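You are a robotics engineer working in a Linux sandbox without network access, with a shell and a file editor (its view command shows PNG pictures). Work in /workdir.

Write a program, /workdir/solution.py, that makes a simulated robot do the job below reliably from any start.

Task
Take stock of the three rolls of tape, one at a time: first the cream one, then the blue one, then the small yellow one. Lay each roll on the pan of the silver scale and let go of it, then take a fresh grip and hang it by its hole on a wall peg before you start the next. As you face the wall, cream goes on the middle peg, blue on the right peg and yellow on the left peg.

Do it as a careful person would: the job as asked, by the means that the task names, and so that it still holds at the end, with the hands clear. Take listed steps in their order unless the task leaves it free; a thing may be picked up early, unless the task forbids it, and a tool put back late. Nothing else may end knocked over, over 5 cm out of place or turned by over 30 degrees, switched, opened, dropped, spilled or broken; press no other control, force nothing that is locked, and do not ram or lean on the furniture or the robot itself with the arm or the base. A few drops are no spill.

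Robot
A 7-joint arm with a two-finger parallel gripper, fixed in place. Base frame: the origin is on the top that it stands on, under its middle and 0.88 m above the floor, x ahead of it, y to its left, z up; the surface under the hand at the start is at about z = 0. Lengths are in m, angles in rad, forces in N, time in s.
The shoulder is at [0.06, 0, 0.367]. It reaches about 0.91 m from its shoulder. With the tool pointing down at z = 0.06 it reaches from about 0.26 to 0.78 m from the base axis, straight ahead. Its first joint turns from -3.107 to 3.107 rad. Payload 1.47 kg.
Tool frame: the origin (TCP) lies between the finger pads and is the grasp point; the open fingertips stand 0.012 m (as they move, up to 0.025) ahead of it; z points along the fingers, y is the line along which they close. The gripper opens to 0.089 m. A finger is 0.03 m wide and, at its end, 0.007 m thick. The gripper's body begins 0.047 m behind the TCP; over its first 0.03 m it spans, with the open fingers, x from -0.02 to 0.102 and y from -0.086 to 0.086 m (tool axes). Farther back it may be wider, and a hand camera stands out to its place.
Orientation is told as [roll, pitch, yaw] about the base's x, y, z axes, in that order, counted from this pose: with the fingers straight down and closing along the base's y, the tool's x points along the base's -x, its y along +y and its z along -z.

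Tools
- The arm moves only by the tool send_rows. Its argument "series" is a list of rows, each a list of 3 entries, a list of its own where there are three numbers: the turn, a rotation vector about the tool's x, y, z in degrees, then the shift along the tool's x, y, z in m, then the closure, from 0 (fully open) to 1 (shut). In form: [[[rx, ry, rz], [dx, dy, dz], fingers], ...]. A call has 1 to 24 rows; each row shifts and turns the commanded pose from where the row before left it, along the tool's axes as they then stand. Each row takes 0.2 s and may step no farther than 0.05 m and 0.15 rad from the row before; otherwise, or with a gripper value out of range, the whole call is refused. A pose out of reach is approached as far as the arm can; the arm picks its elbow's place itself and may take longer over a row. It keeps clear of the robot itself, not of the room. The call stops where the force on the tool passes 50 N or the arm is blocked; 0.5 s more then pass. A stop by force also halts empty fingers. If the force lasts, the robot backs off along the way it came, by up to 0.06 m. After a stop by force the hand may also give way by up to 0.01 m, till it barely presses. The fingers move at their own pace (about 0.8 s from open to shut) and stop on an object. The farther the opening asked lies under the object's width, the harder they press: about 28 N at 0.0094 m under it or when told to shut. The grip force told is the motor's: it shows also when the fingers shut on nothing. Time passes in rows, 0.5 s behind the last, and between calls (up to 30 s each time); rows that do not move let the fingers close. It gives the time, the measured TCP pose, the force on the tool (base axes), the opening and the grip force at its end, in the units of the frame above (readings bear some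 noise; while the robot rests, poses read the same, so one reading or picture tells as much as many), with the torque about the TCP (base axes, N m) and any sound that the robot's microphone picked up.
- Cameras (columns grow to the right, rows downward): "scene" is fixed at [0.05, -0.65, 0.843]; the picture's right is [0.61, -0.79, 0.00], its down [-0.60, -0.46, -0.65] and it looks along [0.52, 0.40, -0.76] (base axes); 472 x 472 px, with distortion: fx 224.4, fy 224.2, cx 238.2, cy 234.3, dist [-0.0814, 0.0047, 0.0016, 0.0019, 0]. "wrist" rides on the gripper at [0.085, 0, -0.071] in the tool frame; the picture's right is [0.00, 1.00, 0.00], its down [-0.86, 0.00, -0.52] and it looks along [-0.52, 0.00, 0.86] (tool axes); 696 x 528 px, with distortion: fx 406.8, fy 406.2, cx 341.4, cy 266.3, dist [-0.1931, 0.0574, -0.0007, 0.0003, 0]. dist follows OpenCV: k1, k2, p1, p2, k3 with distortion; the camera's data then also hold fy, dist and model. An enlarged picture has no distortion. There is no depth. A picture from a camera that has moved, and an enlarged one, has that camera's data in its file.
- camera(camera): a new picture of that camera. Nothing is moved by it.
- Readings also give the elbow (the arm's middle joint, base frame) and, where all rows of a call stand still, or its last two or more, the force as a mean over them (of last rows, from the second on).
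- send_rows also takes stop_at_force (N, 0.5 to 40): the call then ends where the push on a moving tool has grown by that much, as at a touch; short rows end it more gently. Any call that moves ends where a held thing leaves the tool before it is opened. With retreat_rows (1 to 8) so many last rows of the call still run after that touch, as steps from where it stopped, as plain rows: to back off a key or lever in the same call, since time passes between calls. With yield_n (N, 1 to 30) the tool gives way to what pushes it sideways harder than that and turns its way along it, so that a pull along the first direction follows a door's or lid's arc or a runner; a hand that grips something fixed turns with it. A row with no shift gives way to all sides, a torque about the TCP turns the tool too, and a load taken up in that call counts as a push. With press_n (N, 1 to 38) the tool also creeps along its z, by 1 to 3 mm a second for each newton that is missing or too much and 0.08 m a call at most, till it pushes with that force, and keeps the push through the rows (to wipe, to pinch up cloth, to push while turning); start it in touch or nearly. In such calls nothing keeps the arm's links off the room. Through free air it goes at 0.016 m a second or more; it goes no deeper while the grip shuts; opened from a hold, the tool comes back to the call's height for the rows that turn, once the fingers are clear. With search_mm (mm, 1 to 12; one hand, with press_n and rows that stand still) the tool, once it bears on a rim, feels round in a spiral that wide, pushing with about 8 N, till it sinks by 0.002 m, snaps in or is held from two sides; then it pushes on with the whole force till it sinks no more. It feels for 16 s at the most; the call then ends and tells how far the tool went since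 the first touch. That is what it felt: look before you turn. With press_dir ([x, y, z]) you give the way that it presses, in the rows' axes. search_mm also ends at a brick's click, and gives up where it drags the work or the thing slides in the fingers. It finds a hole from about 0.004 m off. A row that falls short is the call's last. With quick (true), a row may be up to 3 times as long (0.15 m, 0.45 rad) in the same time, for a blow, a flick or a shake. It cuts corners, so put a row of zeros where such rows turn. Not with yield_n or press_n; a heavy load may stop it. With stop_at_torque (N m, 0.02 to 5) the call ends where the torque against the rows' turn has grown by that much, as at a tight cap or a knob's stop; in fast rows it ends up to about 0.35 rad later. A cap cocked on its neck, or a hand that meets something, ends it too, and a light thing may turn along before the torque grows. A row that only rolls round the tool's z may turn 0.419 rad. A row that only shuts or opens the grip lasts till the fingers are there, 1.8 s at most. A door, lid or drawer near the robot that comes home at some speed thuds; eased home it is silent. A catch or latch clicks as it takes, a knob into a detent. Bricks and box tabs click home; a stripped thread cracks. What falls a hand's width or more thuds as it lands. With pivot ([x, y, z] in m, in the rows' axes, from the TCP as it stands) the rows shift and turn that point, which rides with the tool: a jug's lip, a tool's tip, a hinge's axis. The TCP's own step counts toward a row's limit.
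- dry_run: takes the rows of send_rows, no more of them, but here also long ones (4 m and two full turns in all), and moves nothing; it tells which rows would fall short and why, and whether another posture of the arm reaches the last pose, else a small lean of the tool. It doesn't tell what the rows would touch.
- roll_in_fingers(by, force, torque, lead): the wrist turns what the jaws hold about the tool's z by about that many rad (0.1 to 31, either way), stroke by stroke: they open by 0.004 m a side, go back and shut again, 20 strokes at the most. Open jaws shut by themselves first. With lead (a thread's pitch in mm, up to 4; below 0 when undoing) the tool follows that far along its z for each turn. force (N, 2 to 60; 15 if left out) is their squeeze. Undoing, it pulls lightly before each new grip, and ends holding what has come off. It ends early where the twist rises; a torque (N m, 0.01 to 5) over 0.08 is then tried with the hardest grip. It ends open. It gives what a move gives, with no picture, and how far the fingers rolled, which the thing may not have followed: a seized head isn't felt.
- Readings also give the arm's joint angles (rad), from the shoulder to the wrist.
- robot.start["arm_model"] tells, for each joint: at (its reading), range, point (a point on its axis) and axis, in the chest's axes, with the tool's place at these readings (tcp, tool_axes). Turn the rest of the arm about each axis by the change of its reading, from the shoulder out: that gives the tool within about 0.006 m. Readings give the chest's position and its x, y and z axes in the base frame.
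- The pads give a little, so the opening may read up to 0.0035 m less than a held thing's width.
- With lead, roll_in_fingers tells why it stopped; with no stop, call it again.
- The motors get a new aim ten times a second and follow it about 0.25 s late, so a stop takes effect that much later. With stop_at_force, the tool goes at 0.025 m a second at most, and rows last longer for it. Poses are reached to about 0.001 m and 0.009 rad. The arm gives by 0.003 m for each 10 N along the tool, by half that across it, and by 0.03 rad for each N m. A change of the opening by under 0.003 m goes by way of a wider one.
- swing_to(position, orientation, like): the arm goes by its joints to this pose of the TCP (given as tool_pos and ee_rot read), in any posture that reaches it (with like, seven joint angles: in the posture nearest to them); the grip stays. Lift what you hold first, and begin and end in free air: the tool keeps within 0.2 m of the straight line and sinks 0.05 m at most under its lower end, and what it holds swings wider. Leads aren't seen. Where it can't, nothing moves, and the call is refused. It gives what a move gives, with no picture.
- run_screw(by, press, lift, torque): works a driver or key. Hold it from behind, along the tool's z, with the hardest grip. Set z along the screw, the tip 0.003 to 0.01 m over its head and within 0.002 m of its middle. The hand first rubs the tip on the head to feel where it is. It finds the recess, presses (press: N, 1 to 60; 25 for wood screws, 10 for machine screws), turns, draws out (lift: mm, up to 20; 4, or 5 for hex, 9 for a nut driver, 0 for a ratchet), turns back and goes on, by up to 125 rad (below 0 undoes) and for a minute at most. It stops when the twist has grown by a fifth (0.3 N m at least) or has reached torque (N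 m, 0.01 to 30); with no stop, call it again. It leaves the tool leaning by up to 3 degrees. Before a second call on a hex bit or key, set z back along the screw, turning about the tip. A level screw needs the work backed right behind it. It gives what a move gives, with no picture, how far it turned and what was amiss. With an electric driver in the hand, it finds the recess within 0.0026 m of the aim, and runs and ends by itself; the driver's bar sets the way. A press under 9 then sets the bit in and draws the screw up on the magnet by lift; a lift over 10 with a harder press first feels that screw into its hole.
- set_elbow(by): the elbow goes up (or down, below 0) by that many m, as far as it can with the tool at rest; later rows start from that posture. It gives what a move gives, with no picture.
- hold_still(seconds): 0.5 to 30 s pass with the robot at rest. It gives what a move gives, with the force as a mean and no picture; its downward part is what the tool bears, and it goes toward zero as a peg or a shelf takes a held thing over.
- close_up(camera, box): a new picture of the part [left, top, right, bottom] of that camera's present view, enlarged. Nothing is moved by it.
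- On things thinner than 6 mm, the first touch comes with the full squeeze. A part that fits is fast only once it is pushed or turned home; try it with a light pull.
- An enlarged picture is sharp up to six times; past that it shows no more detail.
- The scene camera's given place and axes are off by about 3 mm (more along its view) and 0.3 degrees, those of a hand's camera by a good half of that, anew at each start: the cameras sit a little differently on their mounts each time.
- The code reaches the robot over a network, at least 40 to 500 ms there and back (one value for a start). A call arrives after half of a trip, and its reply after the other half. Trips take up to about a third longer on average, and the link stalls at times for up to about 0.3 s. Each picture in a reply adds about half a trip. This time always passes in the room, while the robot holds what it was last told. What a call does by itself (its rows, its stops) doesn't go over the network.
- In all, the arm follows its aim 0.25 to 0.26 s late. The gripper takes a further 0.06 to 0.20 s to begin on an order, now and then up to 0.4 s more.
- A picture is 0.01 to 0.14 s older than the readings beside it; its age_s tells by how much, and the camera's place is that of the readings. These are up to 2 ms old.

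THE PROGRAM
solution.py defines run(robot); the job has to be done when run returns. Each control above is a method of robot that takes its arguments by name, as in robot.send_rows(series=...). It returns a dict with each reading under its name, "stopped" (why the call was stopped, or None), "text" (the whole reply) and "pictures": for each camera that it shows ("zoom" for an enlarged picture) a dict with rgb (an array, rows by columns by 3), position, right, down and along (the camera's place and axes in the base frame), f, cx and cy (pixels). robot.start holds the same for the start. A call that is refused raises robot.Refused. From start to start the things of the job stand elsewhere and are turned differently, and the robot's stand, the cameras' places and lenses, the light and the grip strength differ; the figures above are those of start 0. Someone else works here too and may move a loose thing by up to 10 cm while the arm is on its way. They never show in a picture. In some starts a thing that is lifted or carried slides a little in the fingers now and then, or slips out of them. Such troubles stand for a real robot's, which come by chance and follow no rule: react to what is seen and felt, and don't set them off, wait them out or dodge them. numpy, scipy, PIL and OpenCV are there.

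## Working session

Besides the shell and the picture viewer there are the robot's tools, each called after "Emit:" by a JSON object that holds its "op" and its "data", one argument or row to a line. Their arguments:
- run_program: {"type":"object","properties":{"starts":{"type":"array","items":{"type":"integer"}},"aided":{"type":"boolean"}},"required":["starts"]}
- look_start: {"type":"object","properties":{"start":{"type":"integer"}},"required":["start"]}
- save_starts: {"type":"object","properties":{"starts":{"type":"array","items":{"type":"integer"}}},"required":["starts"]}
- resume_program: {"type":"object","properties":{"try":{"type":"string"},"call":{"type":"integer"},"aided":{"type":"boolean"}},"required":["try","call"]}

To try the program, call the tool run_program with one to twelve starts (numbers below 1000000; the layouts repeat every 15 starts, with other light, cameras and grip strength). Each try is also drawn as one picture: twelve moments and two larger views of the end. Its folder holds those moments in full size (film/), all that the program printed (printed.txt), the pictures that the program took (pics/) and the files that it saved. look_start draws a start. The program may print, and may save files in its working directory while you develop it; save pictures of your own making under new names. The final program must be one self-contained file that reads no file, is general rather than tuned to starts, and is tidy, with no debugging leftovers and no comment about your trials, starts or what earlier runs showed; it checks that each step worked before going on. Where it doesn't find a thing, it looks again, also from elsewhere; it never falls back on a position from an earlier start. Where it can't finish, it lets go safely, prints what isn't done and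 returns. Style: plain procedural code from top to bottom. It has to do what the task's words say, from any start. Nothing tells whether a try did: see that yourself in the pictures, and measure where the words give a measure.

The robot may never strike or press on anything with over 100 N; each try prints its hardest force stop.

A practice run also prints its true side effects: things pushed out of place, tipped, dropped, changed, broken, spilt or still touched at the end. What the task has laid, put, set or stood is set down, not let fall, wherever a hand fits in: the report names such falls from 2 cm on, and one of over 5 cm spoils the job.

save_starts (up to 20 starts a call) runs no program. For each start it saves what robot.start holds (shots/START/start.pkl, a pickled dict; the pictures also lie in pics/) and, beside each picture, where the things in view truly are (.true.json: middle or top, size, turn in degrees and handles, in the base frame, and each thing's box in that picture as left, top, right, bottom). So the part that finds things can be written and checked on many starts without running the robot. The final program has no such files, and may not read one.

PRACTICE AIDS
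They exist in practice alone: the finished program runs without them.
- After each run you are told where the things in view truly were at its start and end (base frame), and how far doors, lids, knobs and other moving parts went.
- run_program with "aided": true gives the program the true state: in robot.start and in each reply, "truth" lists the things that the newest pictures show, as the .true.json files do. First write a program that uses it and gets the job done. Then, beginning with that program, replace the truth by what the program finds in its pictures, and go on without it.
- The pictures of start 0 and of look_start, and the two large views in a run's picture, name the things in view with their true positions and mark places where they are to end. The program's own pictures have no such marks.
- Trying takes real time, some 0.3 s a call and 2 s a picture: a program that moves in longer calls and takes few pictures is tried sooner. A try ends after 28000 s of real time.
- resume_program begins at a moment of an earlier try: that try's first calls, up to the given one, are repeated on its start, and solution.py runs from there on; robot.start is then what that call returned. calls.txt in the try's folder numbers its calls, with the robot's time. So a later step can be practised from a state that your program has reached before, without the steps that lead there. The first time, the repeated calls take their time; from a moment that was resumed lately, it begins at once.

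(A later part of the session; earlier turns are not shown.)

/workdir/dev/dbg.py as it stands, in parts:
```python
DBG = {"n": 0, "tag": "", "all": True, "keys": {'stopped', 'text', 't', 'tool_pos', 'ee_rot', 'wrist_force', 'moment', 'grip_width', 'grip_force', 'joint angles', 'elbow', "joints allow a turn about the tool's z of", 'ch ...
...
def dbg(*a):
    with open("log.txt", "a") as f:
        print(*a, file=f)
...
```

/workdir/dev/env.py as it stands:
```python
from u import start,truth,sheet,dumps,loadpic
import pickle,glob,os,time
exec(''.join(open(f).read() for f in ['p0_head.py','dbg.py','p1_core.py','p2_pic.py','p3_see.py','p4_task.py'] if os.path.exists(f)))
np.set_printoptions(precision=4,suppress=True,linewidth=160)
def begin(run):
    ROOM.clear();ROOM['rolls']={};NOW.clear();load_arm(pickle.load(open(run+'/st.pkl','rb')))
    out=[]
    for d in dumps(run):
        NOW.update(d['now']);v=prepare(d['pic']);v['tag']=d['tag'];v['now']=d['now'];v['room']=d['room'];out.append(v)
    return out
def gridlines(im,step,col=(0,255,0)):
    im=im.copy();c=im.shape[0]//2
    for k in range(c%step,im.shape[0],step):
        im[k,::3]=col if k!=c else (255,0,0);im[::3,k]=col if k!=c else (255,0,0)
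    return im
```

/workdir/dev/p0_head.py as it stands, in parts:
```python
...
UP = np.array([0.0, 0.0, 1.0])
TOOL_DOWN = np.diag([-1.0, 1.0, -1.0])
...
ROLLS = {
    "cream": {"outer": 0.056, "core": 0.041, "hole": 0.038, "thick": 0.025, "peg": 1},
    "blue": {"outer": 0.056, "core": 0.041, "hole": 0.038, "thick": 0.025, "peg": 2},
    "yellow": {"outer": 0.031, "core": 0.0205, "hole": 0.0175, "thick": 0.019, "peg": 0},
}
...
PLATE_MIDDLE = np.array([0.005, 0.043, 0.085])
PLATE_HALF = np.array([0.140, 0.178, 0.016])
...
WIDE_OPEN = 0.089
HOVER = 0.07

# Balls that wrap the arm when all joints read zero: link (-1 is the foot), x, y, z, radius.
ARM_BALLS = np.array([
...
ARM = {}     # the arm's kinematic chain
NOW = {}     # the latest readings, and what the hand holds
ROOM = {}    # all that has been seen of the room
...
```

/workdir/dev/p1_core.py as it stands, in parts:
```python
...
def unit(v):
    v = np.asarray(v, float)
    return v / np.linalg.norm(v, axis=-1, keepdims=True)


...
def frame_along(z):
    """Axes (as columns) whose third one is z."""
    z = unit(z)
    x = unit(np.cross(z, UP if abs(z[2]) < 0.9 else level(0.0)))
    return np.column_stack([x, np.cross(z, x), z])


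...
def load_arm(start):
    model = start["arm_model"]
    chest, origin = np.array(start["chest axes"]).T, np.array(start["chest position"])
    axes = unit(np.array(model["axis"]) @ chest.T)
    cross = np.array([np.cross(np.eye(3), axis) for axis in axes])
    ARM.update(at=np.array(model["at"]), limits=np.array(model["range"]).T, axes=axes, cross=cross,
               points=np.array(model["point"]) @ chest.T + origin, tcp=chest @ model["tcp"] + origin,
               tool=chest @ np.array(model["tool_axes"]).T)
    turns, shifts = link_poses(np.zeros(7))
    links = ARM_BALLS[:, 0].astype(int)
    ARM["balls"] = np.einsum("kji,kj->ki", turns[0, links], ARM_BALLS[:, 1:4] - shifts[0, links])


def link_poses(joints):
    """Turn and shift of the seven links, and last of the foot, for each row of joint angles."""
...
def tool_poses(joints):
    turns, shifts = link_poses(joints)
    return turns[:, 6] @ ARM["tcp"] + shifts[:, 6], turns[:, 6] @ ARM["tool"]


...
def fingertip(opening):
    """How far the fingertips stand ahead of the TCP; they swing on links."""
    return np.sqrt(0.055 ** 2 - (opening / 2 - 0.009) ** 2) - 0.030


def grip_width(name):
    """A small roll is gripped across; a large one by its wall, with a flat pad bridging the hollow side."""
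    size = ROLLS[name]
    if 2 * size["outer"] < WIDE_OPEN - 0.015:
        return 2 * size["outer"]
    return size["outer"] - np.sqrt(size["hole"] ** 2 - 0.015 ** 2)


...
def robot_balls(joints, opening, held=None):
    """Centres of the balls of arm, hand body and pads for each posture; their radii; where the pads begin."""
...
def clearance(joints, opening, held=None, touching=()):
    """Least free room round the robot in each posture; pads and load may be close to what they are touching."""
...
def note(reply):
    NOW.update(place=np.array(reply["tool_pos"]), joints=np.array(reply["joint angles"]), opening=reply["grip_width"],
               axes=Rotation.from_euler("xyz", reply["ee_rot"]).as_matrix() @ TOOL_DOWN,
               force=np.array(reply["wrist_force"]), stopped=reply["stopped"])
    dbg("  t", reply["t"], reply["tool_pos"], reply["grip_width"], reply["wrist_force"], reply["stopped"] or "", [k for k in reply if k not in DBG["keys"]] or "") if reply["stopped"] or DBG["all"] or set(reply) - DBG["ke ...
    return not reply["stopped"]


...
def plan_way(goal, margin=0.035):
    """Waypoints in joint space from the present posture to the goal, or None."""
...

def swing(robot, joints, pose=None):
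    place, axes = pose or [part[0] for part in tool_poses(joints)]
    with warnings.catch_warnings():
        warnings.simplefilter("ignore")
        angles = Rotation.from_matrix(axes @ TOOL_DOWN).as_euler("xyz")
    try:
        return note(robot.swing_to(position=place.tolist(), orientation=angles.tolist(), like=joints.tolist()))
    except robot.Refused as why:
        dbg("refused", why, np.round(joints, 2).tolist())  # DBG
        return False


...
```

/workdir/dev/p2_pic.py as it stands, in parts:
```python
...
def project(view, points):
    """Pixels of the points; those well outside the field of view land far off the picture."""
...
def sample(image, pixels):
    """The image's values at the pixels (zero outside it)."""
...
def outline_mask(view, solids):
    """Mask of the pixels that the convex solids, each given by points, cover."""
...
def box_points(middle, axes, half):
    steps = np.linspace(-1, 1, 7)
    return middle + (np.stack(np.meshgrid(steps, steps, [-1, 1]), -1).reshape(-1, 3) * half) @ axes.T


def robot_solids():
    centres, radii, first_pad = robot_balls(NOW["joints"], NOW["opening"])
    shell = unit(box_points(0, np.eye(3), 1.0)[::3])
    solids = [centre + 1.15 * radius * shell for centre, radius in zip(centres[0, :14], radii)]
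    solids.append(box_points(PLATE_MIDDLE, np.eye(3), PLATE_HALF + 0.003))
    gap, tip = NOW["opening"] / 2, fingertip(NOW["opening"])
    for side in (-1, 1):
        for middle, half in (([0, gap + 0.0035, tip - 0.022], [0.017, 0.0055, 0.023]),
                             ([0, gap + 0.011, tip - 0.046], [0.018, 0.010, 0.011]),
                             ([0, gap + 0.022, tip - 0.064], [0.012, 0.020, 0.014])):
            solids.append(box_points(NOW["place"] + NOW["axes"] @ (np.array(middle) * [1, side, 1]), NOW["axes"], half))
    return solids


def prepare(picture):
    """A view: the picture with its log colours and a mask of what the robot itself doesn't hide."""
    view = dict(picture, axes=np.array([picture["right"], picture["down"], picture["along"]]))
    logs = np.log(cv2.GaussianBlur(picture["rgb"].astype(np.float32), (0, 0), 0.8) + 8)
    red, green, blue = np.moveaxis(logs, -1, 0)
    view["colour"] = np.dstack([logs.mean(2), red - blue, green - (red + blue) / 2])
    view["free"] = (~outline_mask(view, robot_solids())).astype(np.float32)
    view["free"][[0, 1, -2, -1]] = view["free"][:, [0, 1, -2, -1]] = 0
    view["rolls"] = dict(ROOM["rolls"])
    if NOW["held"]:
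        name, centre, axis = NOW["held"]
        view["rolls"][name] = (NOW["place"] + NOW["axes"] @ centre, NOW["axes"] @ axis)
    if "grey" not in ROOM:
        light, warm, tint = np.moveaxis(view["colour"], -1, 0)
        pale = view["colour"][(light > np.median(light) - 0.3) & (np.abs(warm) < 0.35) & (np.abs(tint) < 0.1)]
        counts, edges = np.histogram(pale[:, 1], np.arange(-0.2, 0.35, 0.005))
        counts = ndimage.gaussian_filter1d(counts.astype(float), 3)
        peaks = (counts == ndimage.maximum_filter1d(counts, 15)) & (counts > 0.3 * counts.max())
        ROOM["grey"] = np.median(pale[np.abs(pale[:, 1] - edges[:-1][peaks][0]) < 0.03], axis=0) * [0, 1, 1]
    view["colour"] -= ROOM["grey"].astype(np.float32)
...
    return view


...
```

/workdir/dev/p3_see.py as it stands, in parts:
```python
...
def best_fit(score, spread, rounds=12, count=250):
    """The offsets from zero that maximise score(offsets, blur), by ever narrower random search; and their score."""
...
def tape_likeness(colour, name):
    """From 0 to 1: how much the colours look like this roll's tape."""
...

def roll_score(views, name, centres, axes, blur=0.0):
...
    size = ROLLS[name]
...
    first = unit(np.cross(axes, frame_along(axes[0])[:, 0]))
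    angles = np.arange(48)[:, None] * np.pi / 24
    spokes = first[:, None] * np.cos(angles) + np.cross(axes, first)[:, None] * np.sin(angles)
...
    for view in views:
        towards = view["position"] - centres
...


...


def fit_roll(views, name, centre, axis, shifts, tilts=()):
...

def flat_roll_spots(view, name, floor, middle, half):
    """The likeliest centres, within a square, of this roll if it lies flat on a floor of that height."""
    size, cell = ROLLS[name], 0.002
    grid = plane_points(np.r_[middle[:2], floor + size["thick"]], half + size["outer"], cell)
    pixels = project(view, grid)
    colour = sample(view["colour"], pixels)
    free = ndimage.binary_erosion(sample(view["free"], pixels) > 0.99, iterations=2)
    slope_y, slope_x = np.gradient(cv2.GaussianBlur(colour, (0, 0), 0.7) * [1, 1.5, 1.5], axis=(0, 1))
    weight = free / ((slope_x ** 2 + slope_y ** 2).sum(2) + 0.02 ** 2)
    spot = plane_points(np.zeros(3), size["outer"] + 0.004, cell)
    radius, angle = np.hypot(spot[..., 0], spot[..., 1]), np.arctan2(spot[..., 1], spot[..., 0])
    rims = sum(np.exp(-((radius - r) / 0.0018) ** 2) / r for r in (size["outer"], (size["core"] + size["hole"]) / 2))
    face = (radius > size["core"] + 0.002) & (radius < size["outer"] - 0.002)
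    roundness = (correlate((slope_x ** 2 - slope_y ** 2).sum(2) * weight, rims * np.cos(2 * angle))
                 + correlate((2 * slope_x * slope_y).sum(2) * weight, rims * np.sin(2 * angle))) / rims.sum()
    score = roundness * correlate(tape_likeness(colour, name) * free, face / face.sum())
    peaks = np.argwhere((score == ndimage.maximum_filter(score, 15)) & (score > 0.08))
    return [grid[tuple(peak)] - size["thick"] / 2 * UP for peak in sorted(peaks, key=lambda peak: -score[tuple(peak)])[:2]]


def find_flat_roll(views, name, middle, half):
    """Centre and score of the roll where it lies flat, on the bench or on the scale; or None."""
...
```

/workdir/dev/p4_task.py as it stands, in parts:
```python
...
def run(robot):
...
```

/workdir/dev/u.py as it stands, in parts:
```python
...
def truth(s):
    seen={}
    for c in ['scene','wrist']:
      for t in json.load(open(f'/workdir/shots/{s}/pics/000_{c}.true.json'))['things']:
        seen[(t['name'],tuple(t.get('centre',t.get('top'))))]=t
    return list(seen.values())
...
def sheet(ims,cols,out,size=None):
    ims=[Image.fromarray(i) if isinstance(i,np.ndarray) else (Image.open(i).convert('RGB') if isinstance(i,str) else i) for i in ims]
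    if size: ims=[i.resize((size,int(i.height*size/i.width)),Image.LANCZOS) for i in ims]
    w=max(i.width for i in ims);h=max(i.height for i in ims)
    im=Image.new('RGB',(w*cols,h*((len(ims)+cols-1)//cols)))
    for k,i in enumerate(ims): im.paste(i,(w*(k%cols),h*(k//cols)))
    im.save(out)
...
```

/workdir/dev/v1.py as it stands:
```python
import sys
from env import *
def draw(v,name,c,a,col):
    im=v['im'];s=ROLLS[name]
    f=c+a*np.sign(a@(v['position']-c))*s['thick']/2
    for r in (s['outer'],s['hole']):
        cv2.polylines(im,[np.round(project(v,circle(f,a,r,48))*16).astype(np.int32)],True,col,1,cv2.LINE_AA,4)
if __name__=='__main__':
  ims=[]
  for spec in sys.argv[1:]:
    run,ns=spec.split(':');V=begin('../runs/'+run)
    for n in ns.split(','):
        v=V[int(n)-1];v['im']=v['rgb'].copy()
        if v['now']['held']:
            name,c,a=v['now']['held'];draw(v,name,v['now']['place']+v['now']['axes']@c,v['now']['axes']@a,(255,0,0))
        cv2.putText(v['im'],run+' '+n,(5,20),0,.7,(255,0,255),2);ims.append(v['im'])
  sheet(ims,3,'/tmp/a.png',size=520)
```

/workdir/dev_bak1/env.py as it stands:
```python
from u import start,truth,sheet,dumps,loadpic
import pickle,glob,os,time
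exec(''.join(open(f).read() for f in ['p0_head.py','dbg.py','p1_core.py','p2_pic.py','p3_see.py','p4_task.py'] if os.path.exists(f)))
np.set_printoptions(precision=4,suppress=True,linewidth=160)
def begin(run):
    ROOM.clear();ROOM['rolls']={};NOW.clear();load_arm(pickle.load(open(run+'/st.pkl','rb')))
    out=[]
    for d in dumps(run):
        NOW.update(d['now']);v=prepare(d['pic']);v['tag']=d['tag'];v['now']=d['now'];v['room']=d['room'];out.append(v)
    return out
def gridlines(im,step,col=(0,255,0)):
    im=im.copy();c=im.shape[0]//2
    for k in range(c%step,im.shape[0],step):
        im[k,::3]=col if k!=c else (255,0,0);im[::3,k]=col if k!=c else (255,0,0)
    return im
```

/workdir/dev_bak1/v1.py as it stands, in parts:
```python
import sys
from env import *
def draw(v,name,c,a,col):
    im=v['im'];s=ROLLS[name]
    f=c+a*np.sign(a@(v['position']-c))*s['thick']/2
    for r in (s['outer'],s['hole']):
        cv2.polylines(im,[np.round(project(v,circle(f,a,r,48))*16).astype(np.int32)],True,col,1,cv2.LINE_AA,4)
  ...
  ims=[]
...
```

View /tmp/a.png

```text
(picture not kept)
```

```bash
cd /workdir/dev; cp -r /workdir/dev /workdir/dev_bak1; python - <<'E'
s=open('p3_see.py').read()
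a=s.index('def roll_score(');b=s.index('def flat_roll_spots(')
s=s[:a]+'''def roll_score(views, name, centres, axes, blur=0.0):
    """From 0 to 1: how well the views show the roll at each pose, by the three near and the two far rims."""
    size = ROLLS[name]
    band = (size["outer"] + size["core"]) / 2
    radii = np.array([size["outer"], size["core"], size["hole"], size["outer"], size["hole"], band, size["outer"]])
    heights = np.array([0.5, 0.5, 0.5, -0.5, -0.5, 0.5, 0.0]) * size["thick"]
    first = unit(np.cross(axes, frame_along(axes[0])[:, 0]))
    angles = np.arange(48)[:, None] * np.pi / 24
    spokes = first[:, None] * np.cos(angles) + np.cross(axes, first)[:, None] * np.sin(angles)
    total, count, coloured, samples = 0, 0, 0, 0
    for view in views:
        towards = view["position"] - centres
        over, aside = (axes * towards).sum(1, keepdims=True), (spokes * towards[:, None]).sum(2)
        normals = axes * np.sign(over)
        pixels = project(view, centres[:, None, None] + heights[:, None, None] * normals[:, None, None]
                         + radii[:, None, None] * spokes[:, None])
        tangents = np.roll(pixels[:, :5], 1, 2) - np.roll(pixels[:, :5], -1, 2)
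        reach = np.float32(1.3 + 0.002 * blur * view["f"] / np.linalg.norm(towards[0]))
        across = tangents[..., ::-1] * np.float32([reach, -reach]) / (np.linalg.norm(tangents, axis=-1, keepdims=True) + 1e-6)
        one, other = (sample(view["layers"], pixels[:, :5] + side * across) for side in (-1, 1))
        seen = np.minimum(one[..., 3], other[..., 3]) > 0.99
        seen[:, :3] &= np.abs(over[..., None]) > size["thick"] / 2
        seen[:, 3] &= aside > size["outer"]
        seen[:, 4] &= hole_shows(size, towards, np.abs(over), aside)
        change = (one - other)[..., :3] * np.float32([1, 1.5, 1.5])
        step = np.sqrt(np.maximum((change * np.roll(change, 1, 2)).sum(3), 0))
        total, count = total + (step / (step + 0.12) * seen).sum((1, 2)), count + seen.sum((1, 2))
        tape = sample(view["layers"], pixels[:, 5:])
        shown = (tape[..., 3] > 0.99) & seen[:, [0, 3]]
        coloured, samples = coloured + (tape_likeness(tape[..., :3], name) * shown).sum((1, 2)), samples + shown.sum((1, 2))
    return total / np.maximum(count, 70) * np.minimum(0.3 + 2.5 * coloured / np.maximum(samples, 1), 1)


def hole_shows(size, towards, over, aside):
    """Which points of the hole's far rim can be seen through the hole, from so far over and aside of its centre."""
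    share = size["thick"] / (over + size["thick"] / 2)
    lateral = (towards ** 2).sum(1, keepdims=True) - over ** 2
    return ((1 - share) * size["hole"]) ** 2 + 2 * share * (1 - share) * size["hole"] * aside + share ** 2 * lateral < size["hole"] ** 2


def fit_roll(views, name, centre, axis, shifts, tilts=()):
    """Refine a roll's pose; shifts and tilts are the directions in which it is uncertain, by their lengths."""
    shifts, tilts = np.array(shifts), np.array(tilts).reshape(-1, 3)

    def poses(offsets):
        turns = Rotation.from_rotvec(offsets[:, len(shifts):] @ tilts)
        return centre + offsets[:, :len(shifts)] @ shifts, turns.apply(np.array(axis))

    def score(trials, blur):
        return roll_score(views, name, *poses(trials), blur) - 0.003 * (trials ** 2).sum(1)

    offsets, best = best_fit(score, np.ones(len(shifts) + len(tilts)), rounds=10 + 2 * len(tilts), count=100 + 50 * len(tilts))
    centres, axes = poses(offsets[None])
    return centres[0], axes[0], best


'''+s[b:]
open('p3_see.py','w').write(s)
s=open('p2_pic.py').read()
s=s.replace('''    view["colour"] -= ROOM["grey"].astype(np.float32)
''','''    view["colour"] -= ROOM["grey"].astype(np.float32)
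    view["layers"] = np.dstack([view["colour"], view["free"]])
''')
open('p2_pic.py','w').write(s)
E
nproc; cat > t11.py <<'E'
from env import *
import sys,re
from multiprocessing import Pool
def job(run):
    V=begin(run);out=[];nom=None
    for i,v in enumerate(V):
        h=v['now']['held']
        if not h: nom=None;continue
        if nom is None or nom[0]!=h[0]: nom=h
        name,c,a=nom;P,A=v['now']['place'],v['now']['axes'];x,y,z=A.T
        t0=time.time()
        cc,aa,sc=fit_roll([v],name,P+A@c,A@a,[0.003*x,0.001*y,0.003*z],[0.02*x,0.05*y])
        al=aa@A
        out.append('%s %2d %-6s lean %3d sc %.2f d %s tilt %5.1f %5.1f  %.2fs'%(run[-7:],i+1,name,np.degrees(np.arcsin(a[0])).round(),sc,(1000*((cc-P)@A-c)).round(1),np.degrees(np.arcsin(al[0])-np.arcsin(a[0])),np.degrees(al[1]),time.time()-t0))
    return '\n'.join(out)
for o in Pool(4).map(job,sys.argv[1:]): print(o)
E
python t11.py ../runs/009_start{3,4,5,6,7}
```

```text
2
_start3 14 cream  lean   0 sc 0.52 d [0.5 0.5 0.1] tilt  -0.5   0.1  0.24s
_start3 15 cream  lean   0 sc 0.60 d [-0.7  0.9  0.7] tilt  -0.6  -0.2  0.23s
_start3 18 cream  lean -30 sc 0.33 d [-0.3 -0.2  1.6] tilt   0.7   0.2  0.22s
_start3 19 cream  lean -30 sc 0.60 d [0.8 1.  1.9] tilt   4.8   0.3  0.28s
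_start3 20 cream  lean -30 sc 0.59 d [0.7 1.3 2.5] tilt   4.8   0.1  0.23s
_start3 33 blue   lean   0 sc 0.76 d [-0.1  1.7  0.7] tilt  -0.3   0.0  0.24s
_start3 34 blue   lean   0 sc 0.76 d [-1.9  1.3  5.6] tilt  -0.2   0.2  0.24s
_start3 42 blue   lean -30 sc 0.22 d [ 4.1 -1.6  7.2] tilt   0.0  -0.8  0.21s
_start3 43 blue   lean -30 sc 0.83 d [1.2 0.5 0.4] tilt  -0.3   0.7  0.15s
_start3 44 blue   lean -30 sc 0.83 d [-0.1  0.9  0.5] tilt  -0.1   0.5  0.23s
_start3 49 yellow lean   0 sc 0.56 d [-0.5  0.7  1.7] tilt   0.5  -0.1  0.23s
_start3 50 yellow lean   0 sc 0.66 d [0.2 0.4 0.5] tilt  -1.3  -0.0  0.23s
_start3 53 yellow lean -30 sc 0.79 d [-0.3  0.6  1.8] tilt   0.2   0.4  0.15s
_start3 54 yellow lean -30 sc 0.72 d [-1.3  2.   3.4] tilt  -0.2   0.7  0.15s
_start3 55 yellow lean -30 sc 0.70 d [-0.3  0.2  3. ] tilt  -1.1   0.5  0.21s
_start3 56 yellow lean -30 sc 0.74 d [-0.6  1.6  3.4] tilt  -0.1   0.6  0.22s
_start3 57 yellow lean -30 sc 0.73 d [-1.4  1.5  3.4] tilt  -0.3   0.3  0.21s
_start4 14 cream  lean   0 sc 0.57 d [ 0.7 -2.4 -3.8] tilt   0.1  -0.0  0.27s
_start4 15 cream  lean   0 sc 0.63 d [-0.5 -1.7 -3.3] tilt   0.3   0.4  0.24s
_start4 18 cream  lean -30 sc 0.09 d [ 1.  -0.2 -2. ] tilt   0.0  -1.1  0.24s
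_start4 19 cream  lean -30 sc 0.60 d [ 2.3 -1.  -4.4] tilt   0.0   0.2  0.23s
_start4 20 cream  lean -30 sc 0.57 d [ 2.5 -0.8 -3.9] tilt   0.1   0.3  0.22s
_start4 25 blue   lean -15 sc 0.80 d [-0.7 -1.4 -3. ] tilt   0.2  -0.0  0.23s
_start4 26 blue   lean -15 sc 0.74 d [-0.4 -1.1 -2.8] tilt   0.3   0.0  0.22s
_start4 29 blue   lean -30 sc 0.20 d [ 1.5 -1.3 -0.2] tilt  -3.0  -0.2  0.22s
_start4 30 blue   lean -30 sc 0.73 d [ 1.4 -1.3 -4.2] tilt   0.4  -0.4  0.27s
_start4 31 blue   lean -30 sc 0.76 d [ 1.6 -1.5 -3.8] tilt   0.4  -0.6  0.24s
_start4 36 yellow lean   0 sc 0.73 d [ 1.  -1.2 -2.8] tilt  -0.4  -0.2  0.23s
_start4 37 yellow lean   0 sc 0.76 d [-0.4 -0.2 -1.7] tilt   1.2  -0.3  0.22s
_start4 38 yellow lean   0 sc 0.78 d [ 0.1 -0.5 -2.3] tilt   0.9  -0.4  0.26s
_start4 39 yellow lean   0 sc 0.78 d [ 0.2 -0.6 -2.2] tilt   0.8  -0.4  0.22s
_start4 40 yellow lean   0 sc 0.76 d [-0.5 -0.5 -1.2] tilt   1.5  -0.0  0.22s
_start4 43 yellow lean -15 sc 0.61 d [ 0.8 -1.1 -2.4] tilt   0.4   0.6  0.22s
_start4 44 yellow lean -15 sc 0.70 d [-0.3 -0.6 -0.6] tilt   0.1   0.2  0.26s
_start4 45 yellow lean -15 sc 0.68 d [-2.6 -0.4 -0.9] tilt   0.2  -0.4  0.22s
_start4 49 yellow lean   0 sc 0.69 d [ 0.2 -0.5 -2.1] tilt   1.0  -0.4  0.22s
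_start4 50 yellow lean   0 sc 0.71 d [ 2.5 -1.1 -2.2] tilt   0.5  -0.0  0.22s
_start4 51 yellow lean   0 sc 0.72 d [ 1.5 -1.5 -1.5] tilt   0.6  -0.5  0.14s
_start5 14 cream  lean   0 sc 0.57 d [-0.2  0.7 -0.8] tilt  -0.1   0.1  0.25s
_start5 15 cream  lean   0 sc 0.58 d [-0.6  1.2  2.1] tilt  -0.1   0.1  0.23s
_start5 22 cream  lean  15 sc 0.54 d [-0.6  0.6 -1. ] tilt  -2.5   0.2  0.23s
_start5 23 cream  lean  15 sc 0.55 d [ 0.5 -0.2 -0.1] tilt  -5.5   1.2  0.24s
_start5 28 blue   lean   0 sc 0.66 d [ 0.2  0.3 -0.8] tilt   1.7  -0.2  0.23s
_start5 29 blue   lean   0 sc 0.74 d [0.  0.8 3.2] tilt   0.5   0.1  0.25s
_start5 32 blue   lean   0 sc 0.66 d [-0.4 -0.1 -0.4] tilt   1.0  -0.1  0.26s
_start5 33 blue   lean   0 sc 0.80 d [ 1.2  0.2 -0.7] tilt  -0.1   0.5  0.25s
_start5 38 yellow lean -15 sc 0.05 d [ 8.  -0.1  6.8] tilt   3.1   0.3  0.23s
_start5 43 yellow lean -15 sc 0.78 d [ 0.2  0.4 -0.7] tilt  -0.5  -0.3  0.22s
_start5 44 yellow lean -15 sc 0.72 d [-0.8  0.8 -0.4] tilt   0.3  -1.0  0.26s
_start5 47 yellow lean -15 sc 0.70 d [ 1.   0.2 -1.6] tilt  -0.3  -0.2  0.22s
_start5 48 yellow lean -15 sc 0.69 d [ 0.  -0.5  1. ] tilt   0.1   0.4  0.22s
_start5 49 yellow lean -15 sc 0.73 d [ 0.3 -0.8  1.4] tilt  -0.2   0.4  0.22s
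_start5 50 yellow lean -15 sc 0.73 d [-0.3 -0.7  1.6] tilt  -0.1   0.3  0.26s
_start5 51 yellow lean -15 sc 0.69 d [ 0.4 -0.   0.9] tilt  -0.5   0.5  0.23s
_start5 52 yellow lean -15 sc 0.74 d [ 0.7 -0.2  0.6] tilt  -0.3   0.2  0.23s
_start5 56 yellow lean -30 sc 0.70 d [-1.3  0.1  1.8] tilt  -1.3  -0.7  0.22s
_start5 57 yellow lean -30 sc 0.75 d [0.  1.  0.1] tilt  -0.1   0.3  0.15s
_start5 58 yellow lean -30 sc 0.76 d [-1.3 -0.   0.8] tilt  -0.8   0.2  0.10s
_start6 16 cream  lean   0 sc 0.58 d [ 0.9 -0.3 -1.6] tilt  -0.6   0.4  0.25s
_start6 17 cream  lean   0 sc 0.61 d [ 0.5  2.  -1.6] tilt  -0.7   0.0  0.25s
_start6 20 cream  lean -30 sc 0.61 d [ 2.2  2.1 -2.5] tilt  -0.6  -0.4  0.24s
_start6 21 cream  lean -30 sc 0.58 d [ 3.8  1.2 -1.7] tilt  -0.9  -0.0  0.24s
_start6 26 blue   lean   0 sc 0.76 d [ 0.6  0.5 -1.4] tilt   0.0   0.1  0.25s
_start6 27 blue   lean   0 sc 0.74 d [ 0.6  2.8 -1.5] tilt   0.2  -0.1  0.24s
_start6 30 blue   lean -30 sc 0.43 d [ 1.3  3.1 -2.4] tilt   0.0   0.1  0.23s
_start6 31 blue   lean -30 sc 0.79 d [ 2.6  0.7 -1. ] tilt  -0.0   0.8  0.25s
_start6 32 blue   lean -30 sc 0.83 d [ 2.1  0.6 -1.7] tilt   0.1   0.6  0.23s
_start6 40 yellow lean   0 sc 0.76 d [-0.7  0.3 -1.3] tilt   0.7   0.2  0.23s
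_start6 41 yellow lean   0 sc 0.68 d [ 1.3  0.5 -1.8] tilt  -1.0  -0.5  0.22s
_start6 44 yellow lean -15 sc 0.77 d [-1.2  2.  -1.1] tilt  -0.7   0.2  0.23s
_start6 45 yellow lean -15 sc 0.74 d [-0.5  1.   0.8] tilt   0.2  -0.7  0.11s
_start6 46 yellow lean -15 sc 0.63 d [0.4 1.2 0. ] tilt   1.2   0.2  0.19s
_start7 14 cream  lean   0 sc 0.62 d [-1.2 -0.9  2.1] tilt  -0.5   0.2  0.11s
_start7 15 cream  lean   0 sc 0.58 d [-0.5 -0.1  1.7] tilt  -0.4  -0.3  0.11s
_start7 16 cream  lean   0 sc 0.63 d [ 0.1 -0.8  2.6] tilt  -0.6   0.0  0.11s
_start7 19 cream  lean -30 sc 0.54 d [ 0.6 -1.1  2.1] tilt  -0.8  -0.7  0.10s
_start7 20 cream  lean -30 sc 0.63 d [ 0.5 -0.7  2.4] tilt  -0.6  -0.1  0.10s
_start7 26 blue   lean   0 sc 0.78 d [-1.1 -0.8  3.4] tilt   1.0   0.3  0.10s
_start7 27 blue   lean   0 sc 0.80 d [-1.8 -1.4  3.4] tilt   0.9   0.4  0.10s
_start7 28 blue   lean   0 sc 0.80 d [-1.5 -1.   3.5] tilt   0.8   0.3  0.10s
_start7 31 blue   lean -30 sc 0.62 d [-0.9 -1.6  2.3] tilt   0.4  -0.4  0.10s
_start7 32 blue   lean -30 sc 0.82 d [ 0.2 -0.8  2. ] tilt  -0.3  -0.4  0.10s
_start7 33 blue   lean -30 sc 0.80 d [ 0.2 -0.6  1.8] tilt  -0.3  -0.4  0.10s
_start7 38 yellow lean   0 sc 0.66 d [-0.9 -0.7  0.6] tilt  -0.1  -0.2  0.10s
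_start7 39 yellow lean   0 sc 0.66 d [-0.  -0.   0.8] tilt  -0.2   0.6  0.10s
_start7 42 yellow lean   0 sc 0.61 d [-1.4 -0.9  2.3] tilt  -0.2   1.3  0.10s
_start7 46 yellow lean   0 sc 0.56 d [-0.3 -0.9  2. ] tilt   1.2  -0.5  0.10s
_start7 47 yellow lean   0 sc 0.55 d [ 0.9 -0.9  1.5] tilt  -0.6   0.9  0.10s
```

```bash
cd /workdir/dev; python - <<'E'
s=open('p0_head.py').read()
s=s.replace('''HOVER = 0.07
''','''HOVER = 0.07
LEAN_BACK = 0.75    # the shoulder's limit that keeps the elbow off the mast
''')
open('p0_head.py','w').write(s)

s=open('p1_core.py').read()
s=s.replace('''    turns, shifts = link_poses(np.zeros(7))
''','''    ARM["limits"][0, 1] = -LEAN_BACK
    turns, shifts = link_poses(np.zeros(7))
''')
a=s.index('def swing(');
s=s[:a]+'''def rows_through(places, axes):
    """Rows of send_rows that take the tool through these poses."""
    rows, last_place, last_axes = [], NOW["place"], NOW["axes"]
    for place, stand in zip(places, axes):
        twist = Rotation.from_matrix(last_axes.T @ stand).as_rotvec(degrees=True)
        rows.append([twist.tolist(), ((place - last_place) @ last_axes).tolist(), NOW["closure"]])
        last_place, last_axes = place, stand
    return rows


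def swing(robot, joints):
    """Go to a nearby posture; where the arm finds no swing, lead the tool along the same way in rows."""
    places, axes = tool_poses(np.linspace(NOW["joints"], joints, 21)[1:])
    with warnings.catch_warnings():
        warnings.simplefilter("ignore")
        angles = Rotation.from_matrix(axes[-1] @ TOOL_DOWN).as_euler("xyz")
    try:
        return note(robot.swing_to(position=places[-1].tolist(), orientation=angles.tolist(), like=joints.tolist()))
    except robot.Refused:
        dbg("refused", NOW["joints"].round(2).tolist(), np.round(joints, 2).tolist())  # DBG
        return note(robot.send_rows(series=rows_through(places, axes)))


def load_lost():
    return bool(NOW["held"]) and NOW["opening"] < grip_width(NOW["held"][0]) - 0.008


def travel(robot, goal):
    """Go to a posture on a clear way, in short legs, and plan anew wherever the arm leaves the plan."""
    for _ in range(3):
        way = None if load_lost() else plan_way(goal)
        if way is None:
            dbg("no way") if not load_lost() else None  # DBG
            return False
        legs = []
        for last, corner in zip([NOW["joints"]] + way, way):
            count = int(np.abs((corner - last) * [1, 1, 1, 1, 0.8, 0.8, 0.5]).max() / 0.5) + 1
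            legs += list(np.linspace(last, corner, count + 1)[1:])
        for joints in legs:
            if not swing(robot, joints) or load_lost():
                return False
            dbg("off plan", joints.round(2), NOW["joints"].round(2), "room %.3f" % clearance(NOW["joints"], NOW["opening"], NOW["held"])[0]) if np.abs(NOW["joints"] - joints).max() > 0.25 else None  # DBG
            if joints is not legs[-1] and np.abs(NOW["joints"] - joints).max() > 0.25:
                break
        else:
            return True
    return False


def move_straight(robot, place, axes, step=0.015, guard=None):
    """Move the tool in a straight line; with a guard (N) a touch ends the move. True if it arrived."""
    shift = place - NOW["place"]
    twist = Rotation.from_matrix(NOW["axes"].T @ axes).as_rotvec()
    count = min(24, int(max(np.linalg.norm(shift) / step, np.linalg.norm(twist) / 0.08)) + 1)
    shares = np.arange(1, count + 1)[:, None] / count
    rows = rows_through(NOW["place"] + shares * shift, NOW["axes"] @ Rotation.from_rotvec(shares * twist).as_matrix())
    options = {"stop_at_force": guard} if guard else {}
    return note(robot.send_rows(series=rows, **options)) and np.linalg.norm(NOW["place"] - place) < 0.005


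def set_fingers(robot, opening):
    NOW["closure"] = float(np.clip(1 - opening / WIDE_OPEN, 0, 1))
    note(robot.send_rows(series=[[[0, 0, 0], [0, 0, 0], NOW["closure"]]]))
'''
open('p1_core.py','w').write(s)

s=open('p2_pic.py').read()
a=s.index('def robot_solids(');b=s.index('def prepare(')
s=s[:a]+'''def body_solids():
    centres, radii, _ = robot_balls(NOW["joints"], NOW["opening"])
    shell = unit(box_points(0, np.eye(3), 1.0)[::3])
    solids = [centre + 1.15 * radius * shell for centre, radius in zip(centres[0, :14], radii)]
    return solids + [box_points(PLATE_MIDDLE, np.eye(3), PLATE_HALF + 0.003)]


def finger_solids():
    gap, tip = NOW["opening"] / 2, fingertip(NOW["opening"])
    parts = (([0, gap + 0.0035, tip - 0.022], [0.017, 0.0055, 0.023]),
             ([0, gap + 0.011, tip - 0.046], [0.018, 0.010, 0.011]),
             ([0, gap + 0.022, tip - 0.064], [0.012, 0.020, 0.014]))
    return [box_points(NOW["place"] + NOW["axes"] @ (np.array(middle) * [1, side, 1]), NOW["axes"], half)
            for side in (-1, 1) for middle, half in parts]


def free_of(view, solids):
    """One where neither the solids nor the picture's border are in the way, else zero."""
    return np.pad(~outline_mask(view, solids)[2:-2, 2:-2], 2).astype(np.float32)


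def held_pose():
    _, centre, axis = NOW["held"]
    return NOW["place"] + NOW["axes"] @ centre, NOW["axes"] @ axis


'''+s[b:]
s=s.replace('''    view["free"] = (~outline_mask(view, robot_solids())).astype(np.float32)
    view["free"][[0, 1, -2, -1]] = view["free"][:, [0, 1, -2, -1]] = 0
''','''    view["free"] = free_of(view, body_solids() + finger_solids())
''')
s=s.replace('''        name, centre, axis = NOW["held"]
        view["rolls"][name] = (NOW["place"] + NOW["axes"] @ centre, NOW["axes"] @ axis)
''','''        view["rolls"][NOW["held"][0]] = held_pose()
''')
open('p2_pic.py','w').write(s)
E
cat > t12.py <<'E'
# bench rolls: new score against truth
from env import *
import sys,re
from multiprocessing import Pool
def job(s):
    run=f'../runs/009_start{s}';V=begin(run);out=[]
    T=truth(s);rolls=[t for t in T if 'tape' in t['name'] and 'goal' not in t['name']]
    ROOM.update({k:V[12]['room'][k] for k in ('out','right','wall','scale')})
    for name in ROLLS:
        c0=V[9]['room']['rolls'][name][0]
        tr=min([np.array(t['centre']) for t in rolls],key=lambda c:np.linalg.norm(c-c0))
        r=[]
        for i,v in enumerate(V):
            if name not in v['room']['rolls'] and i>3 or (i>3 and np.linalg.norm(v['room']['rolls'][name][0]-c0)>.01): break
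            f=find_flat_roll([v],name,c0,0.13)
            if f: r.append('%d:%.2f(%.0f)'%(i+1,f[1],1000*np.linalg.norm((f[0]-tr)[:2])))
        out.append(f'{s} {name} '+' '.join(r))
    return '\n'.join(out)
for o in Pool(2).map(job,[0,1,3,4,5,8,10,12]): print(o)
E
time python t12.py
```

```text
0 cream 2:0.71(2) 10:0.69(1) 11:0.66(0) 12:0.57(87)
0 blue 2:0.81(5) 21:0.81(1) 22:0.81(1) 23:0.69(1)
0 yellow 2:0.72(3) 10:0.71(2) 11:0.75(2) 12:0.81(0) 13:0.82(1) 14:0.81(2) 16:0.80(2) 25:0.72(1) 29:0.82(0) 32:0.71(1) 33:0.75(1) 34:0.75(2)
1 cream 1:0.67(4) 2:0.71(2) 3:0.65(3) 4:0.70(3) 11:0.62(1) 12:0.62(3) 13:0.51(2)
1 blue 1:0.85(2) 3:0.85(1) 4:0.84(4) 22:0.79(3) 23:0.74(3) 24:0.61(3)
1 yellow 1:0.77(4) 2:0.77(2) 3:0.74(3) 4:0.75(2) 11:0.77(1) 12:0.79(2) 13:0.18(132) 17:0.80(3) 32:0.66(2) 33:0.76(3) 34:0.82(1)
3 cream 1:0.62(4) 3:0.11(174) 4:0.64(2) 11:0.63(1) 12:0.60(2) 13:0.47(1)
3 blue 1:0.79(1) 2:0.83(2) 3:0.84(1) 22:0.80(2) 23:0.79(2) 24:0.63(2)
3 yellow 4:0.69(3) 11:0.62(1) 12:0.69(0) 14:0.37(13) 15:0.46(16)
4 cream 1:0.68(1) 2:0.18(123) 3:0.67(2) 4:0.68(2) 11:0.66(3) 12:0.64(2) 13:0.49(1)
4 blue 2:0.83(1) 3:0.82(1) 11:0.43(34)
4 yellow 1:0.63(15) 4:0.53(5) 12:0.49(12) 13:0.42(8)
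5 cream 1:0.69(2) 2:0.68(1) 3:0.69(1) 4:0.67(1) 11:0.65(0) 12:0.63(1) 13:0.55(1)
5 blue 1:0.85(2) 3:0.84(1) 4:0.83(2) 5:0.81(1) 6:0.82(0) 10:0.83(1) 11:0.76(1) 18:0.82(1) 19:0.14(140) 20:0.78(1) 25:0.80(1) 26:0.81(1) 27:0.75(1)
5 yellow 1:0.75(2) 2:0.76(1) 3:0.73(2) 4:0.75(1) 11:0.63(1) 12:0.79(1) 13:0.77(1) 14:0.80(1) 18:0.76(1) 35:0.73(1) 36:0.78(0) 37:0.79(0)
8 cream 1:0.68(3) 3:0.68(4) 4:0.65(1) 11:0.64(3) 12:0.64(2) 13:0.53(2)
8 blue 1:0.83(2) 2:0.84(3) 3:0.81(4) 4:0.83(4) 6:0.82(5) 7:0.84(2) 17:0.68(6) 21:0.80(2) 22:0.79(2) 23:0.79(3)
8 yellow 4:0.73(0) 11:0.70(2) 12:0.72(3) 32:0.65(2) 33:0.67(3) 34:0.74(3)
10 cream 1:0.68(2) 2:0.67(2) 3:0.67(1) 4:0.66(2) 11:0.67(2) 12:0.65(1) 13:0.55(1)
10 blue 1:0.84(2) 3:0.84(1) 4:0.82(2) 22:0.80(1) 23:0.72(3) 24:0.65(1)
10 yellow 2:0.73(2) 3:0.71(1) 4:0.72(2) 11:0.59(1) 12:0.72(1) 15:0.79(0) 18:0.78(1) 19:0.79(0) 28:0.77(1) 32:0.79(1) 33:0.78(1) 34:0.75(1)
12 cream 1:0.65(2) 2:0.61(3) 3:0.66(2) 11:0.65(0) 12:0.64(2) 13:0.48(2)
12 blue 2:0.83(0) 5:0.84(3) 6:0.83(2) 8:0.82(3) 9:0.82(5) 10:0.85(4) 11:0.48(22) 19:0.81(4) 20:0.82(3) 21:0.80(2) 22:0.79(2) 23:0.70(1)
12 yellow 1:0.71(3) 2:0.73(4) 3:0.68(2) 4:0.71(1) 11:0.61(1) 12:0.71(2) 14:0.72(1) 15:0.75(1) 16:0.73(1) 27:0.72(2) 28:0.72(2) 31:0.67(1) 32:0.67(1) 33:0.71(1)
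real	0m16.629s
user	0m29.082s
sys	0m2.002s
```

```bash
cd /workdir/dev; python - <<'E'
s=open('p3_see.py').read()
s=s.replace('''np.float32(1.3 + 0.002 * blur * view["f"] / np.linalg.norm(towards[0]))''','''np.float32(0.8 + (0.0005 + 0.002 * blur) * view["f"] / np.linalg.norm(towards[0]))''')
s=s.replace("np.maximum(count, 70) *","np.maximum(count, 120) *")
open('p3_see.py','w').write(s)
E
python t12.py | cut -c1-150; sed -i 's/cc,aa,sc=fit_roll(\[v\]/cc,aa,sc=fit_roll([dict(v,layers=np.dstack([v["colour"],free_of(v,(NOW.update(v["now"]),finger_solids())[1])]))]/' t11.py; python t11.py ../runs/009_start{3,4,6} | awk '{printf "%s:%s %s %s; ", $2,$3,$5,$7; if (NR%8==0) print ""}'
```

```text
0 cream 2:0.69(2) 10:0.69(1) 11:0.67(0) 12:0.62(87)
0 blue 2:0.58(5) 21:0.82(1) 22:0.80(1) 23:0.76(1)
0 yellow 2:0.70(3) 10:0.72(2) 11:0.76(2) 12:0.82(1) 13:0.83(2) 14:0.83(2) 16:0.49(3) 25:0.72(1) 29:0.60(4) 32:0.67(0) 33:0.76(1) 34:0.81(2)
1 cream 1:0.64(4) 2:0.65(2) 3:0.63(3) 4:0.68(3) 11:0.64(1) 12:0.63(3) 13:0.61(2)
1 blue 1:0.83(2) 3:0.82(1) 4:0.82(4) 22:0.80(3) 23:0.76(3) 24:0.70(3)
1 yellow 1:0.74(4) 2:0.69(2) 3:0.72(3) 4:0.74(3) 11:0.75(2) 12:0.79(2) 13:0.23(132) 17:0.80(3) 32:0.68(2) 33:0.77(3) 34:0.81(2)
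3 cream 1:0.59(3) 3:0.10(174) 4:0.61(2) 11:0.64(1) 12:0.62(2) 13:0.56(2)
3 blue 1:0.77(1) 2:0.82(2) 3:0.83(1) 22:0.81(2) 23:0.80(2) 24:0.71(1)
3 yellow 4:0.67(2) 11:0.62(1) 12:0.70(0) 14:0.36(16) 15:0.48(16)
4 cream 1:0.65(2) 2:0.16(123) 3:0.65(2) 4:0.66(2) 11:0.68(3) 12:0.66(2) 13:0.59(1)
4 blue 2:0.81(1) 3:0.81(1) 11:0.40(34)
4 yellow 1:0.45(19) 4:0.50(5) 12:0.50(12) 13:0.46(8)
5 cream 1:0.66(2) 2:0.65(1) 3:0.66(1) 4:0.64(1) 11:0.67(0) 12:0.65(1) 13:0.63(0)
5 blue 1:0.82(2) 3:0.82(1) 4:0.81(2) 5:0.79(1) 6:0.80(1) 10:0.81(1) 11:0.75(1) 18:0.81(1) 19:0.14(140) 20:0.78(0) 25:0.81(1) 26:0.82(1) 27:0.79(1)
5 yellow 1:0.73(2) 2:0.74(1) 3:0.71(2) 4:0.73(1) 11:0.44(2) 12:0.79(1) 13:0.51(2) 14:0.81(1) 18:0.75(1) 35:0.74(1) 36:0.79(1) 37:0.83(0)
8 cream 1:0.64(2) 3:0.55(3) 4:0.63(1) 11:0.65(2) 12:0.66(2) 13:0.61(3)
8 blue 1:0.81(2) 2:0.82(3) 3:0.79(4) 4:0.67(5) 6:0.65(5) 7:0.82(2) 17:0.68(7) 21:0.81(2) 22:0.80(2) 23:0.76(2)
8 yellow 4:0.70(1) 11:0.70(2) 12:0.72(3) 32:0.67(2) 33:0.69(3) 34:0.70(2)
10 cream 1:0.65(2) 2:0.64(2) 3:0.64(1) 4:0.63(2) 11:0.69(2) 12:0.67(1) 13:0.61(1)
10 blue 1:0.81(1) 3:0.81(1) 4:0.80(2) 22:0.80(1) 23:0.74(3) 24:0.73(1)
10 yellow 2:0.70(2) 3:0.69(1) 4:0.70(2) 11:0.60(1) 12:0.72(1) 15:0.62(1) 18:0.42(1) 19:0.67(0) 28:0.77(1) 32:0.81(1) 33:0.79(2) 34:0.77(1)
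12 cream 1:0.62(3) 2:0.49(3) 3:0.63(2) 11:0.67(0) 12:0.66(2) 13:0.55(2)
12 blue 2:0.81(0) 5:0.82(3) 6:0.80(2) 8:0.80(3) 9:0.80(5) 10:0.82(4) 11:0.38(23) 19:0.80(4) 20:0.82(3) 21:0.81(2) 22:0.80(2) 23:0.75(1)
12 yellow 1:0.68(3) 2:0.70(4) 3:0.66(2) 4:0.68(1) 11:0.62(2) 12:0.72(2) 14:0.75(2) 15:0.77(1) 16:0.75(1) 27:0.74(2) 28:0.74(1) 31:0.69(1) 32:0.69(1) 3
14:cream 0 0.51; 15:cream 0 0.62; 18:cream -30 0.58; 19:cream -30 0.66; 20:cream -30 0.65; 33:blue 0 0.75; 34:blue 0 0.79; 42:blue -30 0.78; 
43:blue -30 0.79; 44:blue -30 0.81; 49:yellow 0 0.65; 50:yellow 0 0.72; 53:yellow -30 0.84; 54:yellow -30 0.76; 55:yellow -30 0.79; 56:yellow -30 0.80; 
57:yellow -30 0.80; 14:cream 0 0.54; 15:cream 0 0.61; 18:cream -30 0.56; 19:cream -30 0.54; 20:cream -30 0.55; 25:blue -15 0.82; 26:blue -15 0.76; 
29:blue -30 0.73; 30:blue -30 0.68; 31:blue -30 0.67; 36:yellow 0 0.80; 37:yellow 0 0.83; 38:yellow 0 0.83; 39:yellow 0 0.82; 40:yellow 0 0.83; 
43:yellow -15 0.74; 44:yellow -15 0.76; 45:yellow -15 0.75; 49:yellow 0 0.70; 50:yellow 0 0.70; 51:yellow 0 0.69; 16:cream 0 0.56; 17:cream 0 0.58; 
20:cream -30 0.56; 21:cream -30 0.47; 26:blue 0 0.67; 27:blue 0 0.68; 30:blue -30 0.73; 31:blue -30 0.76; 32:blue -30 0.74; 40:yellow 0 0.72; 
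41:yellow 0 0.77; 44:yellow -15 0.81; 45:yellow -15 0.81; 46:yellow -15 0.76; 
```

```bash
cd /workdir/dev; cat > v2.py <<'E'
from v1 import *
ims=[]
for s,n,name in ((4,4,'yellow'),(4,12,'yellow'),(4,13,'yellow'),(3,15,'yellow'),(4,11,'blue'),(12,11,'blue')):
    V=begin(f'../runs/009_start{s}');v=V[n-1];v['im']=v['rgb'].copy();ROOM.update({k:V[12]['room'][k] for k in ('out','right','wall','scale')})
    f=find_flat_roll([v],name,V[9]['room']['rolls'][name][0],.13);draw(v,name,f[0],UP,(255,0,0));ims.append(v['im'])
sheet(ims,3,'/tmp/a.png',size=600)
E
python v2.py
```

```text
(no output)
```

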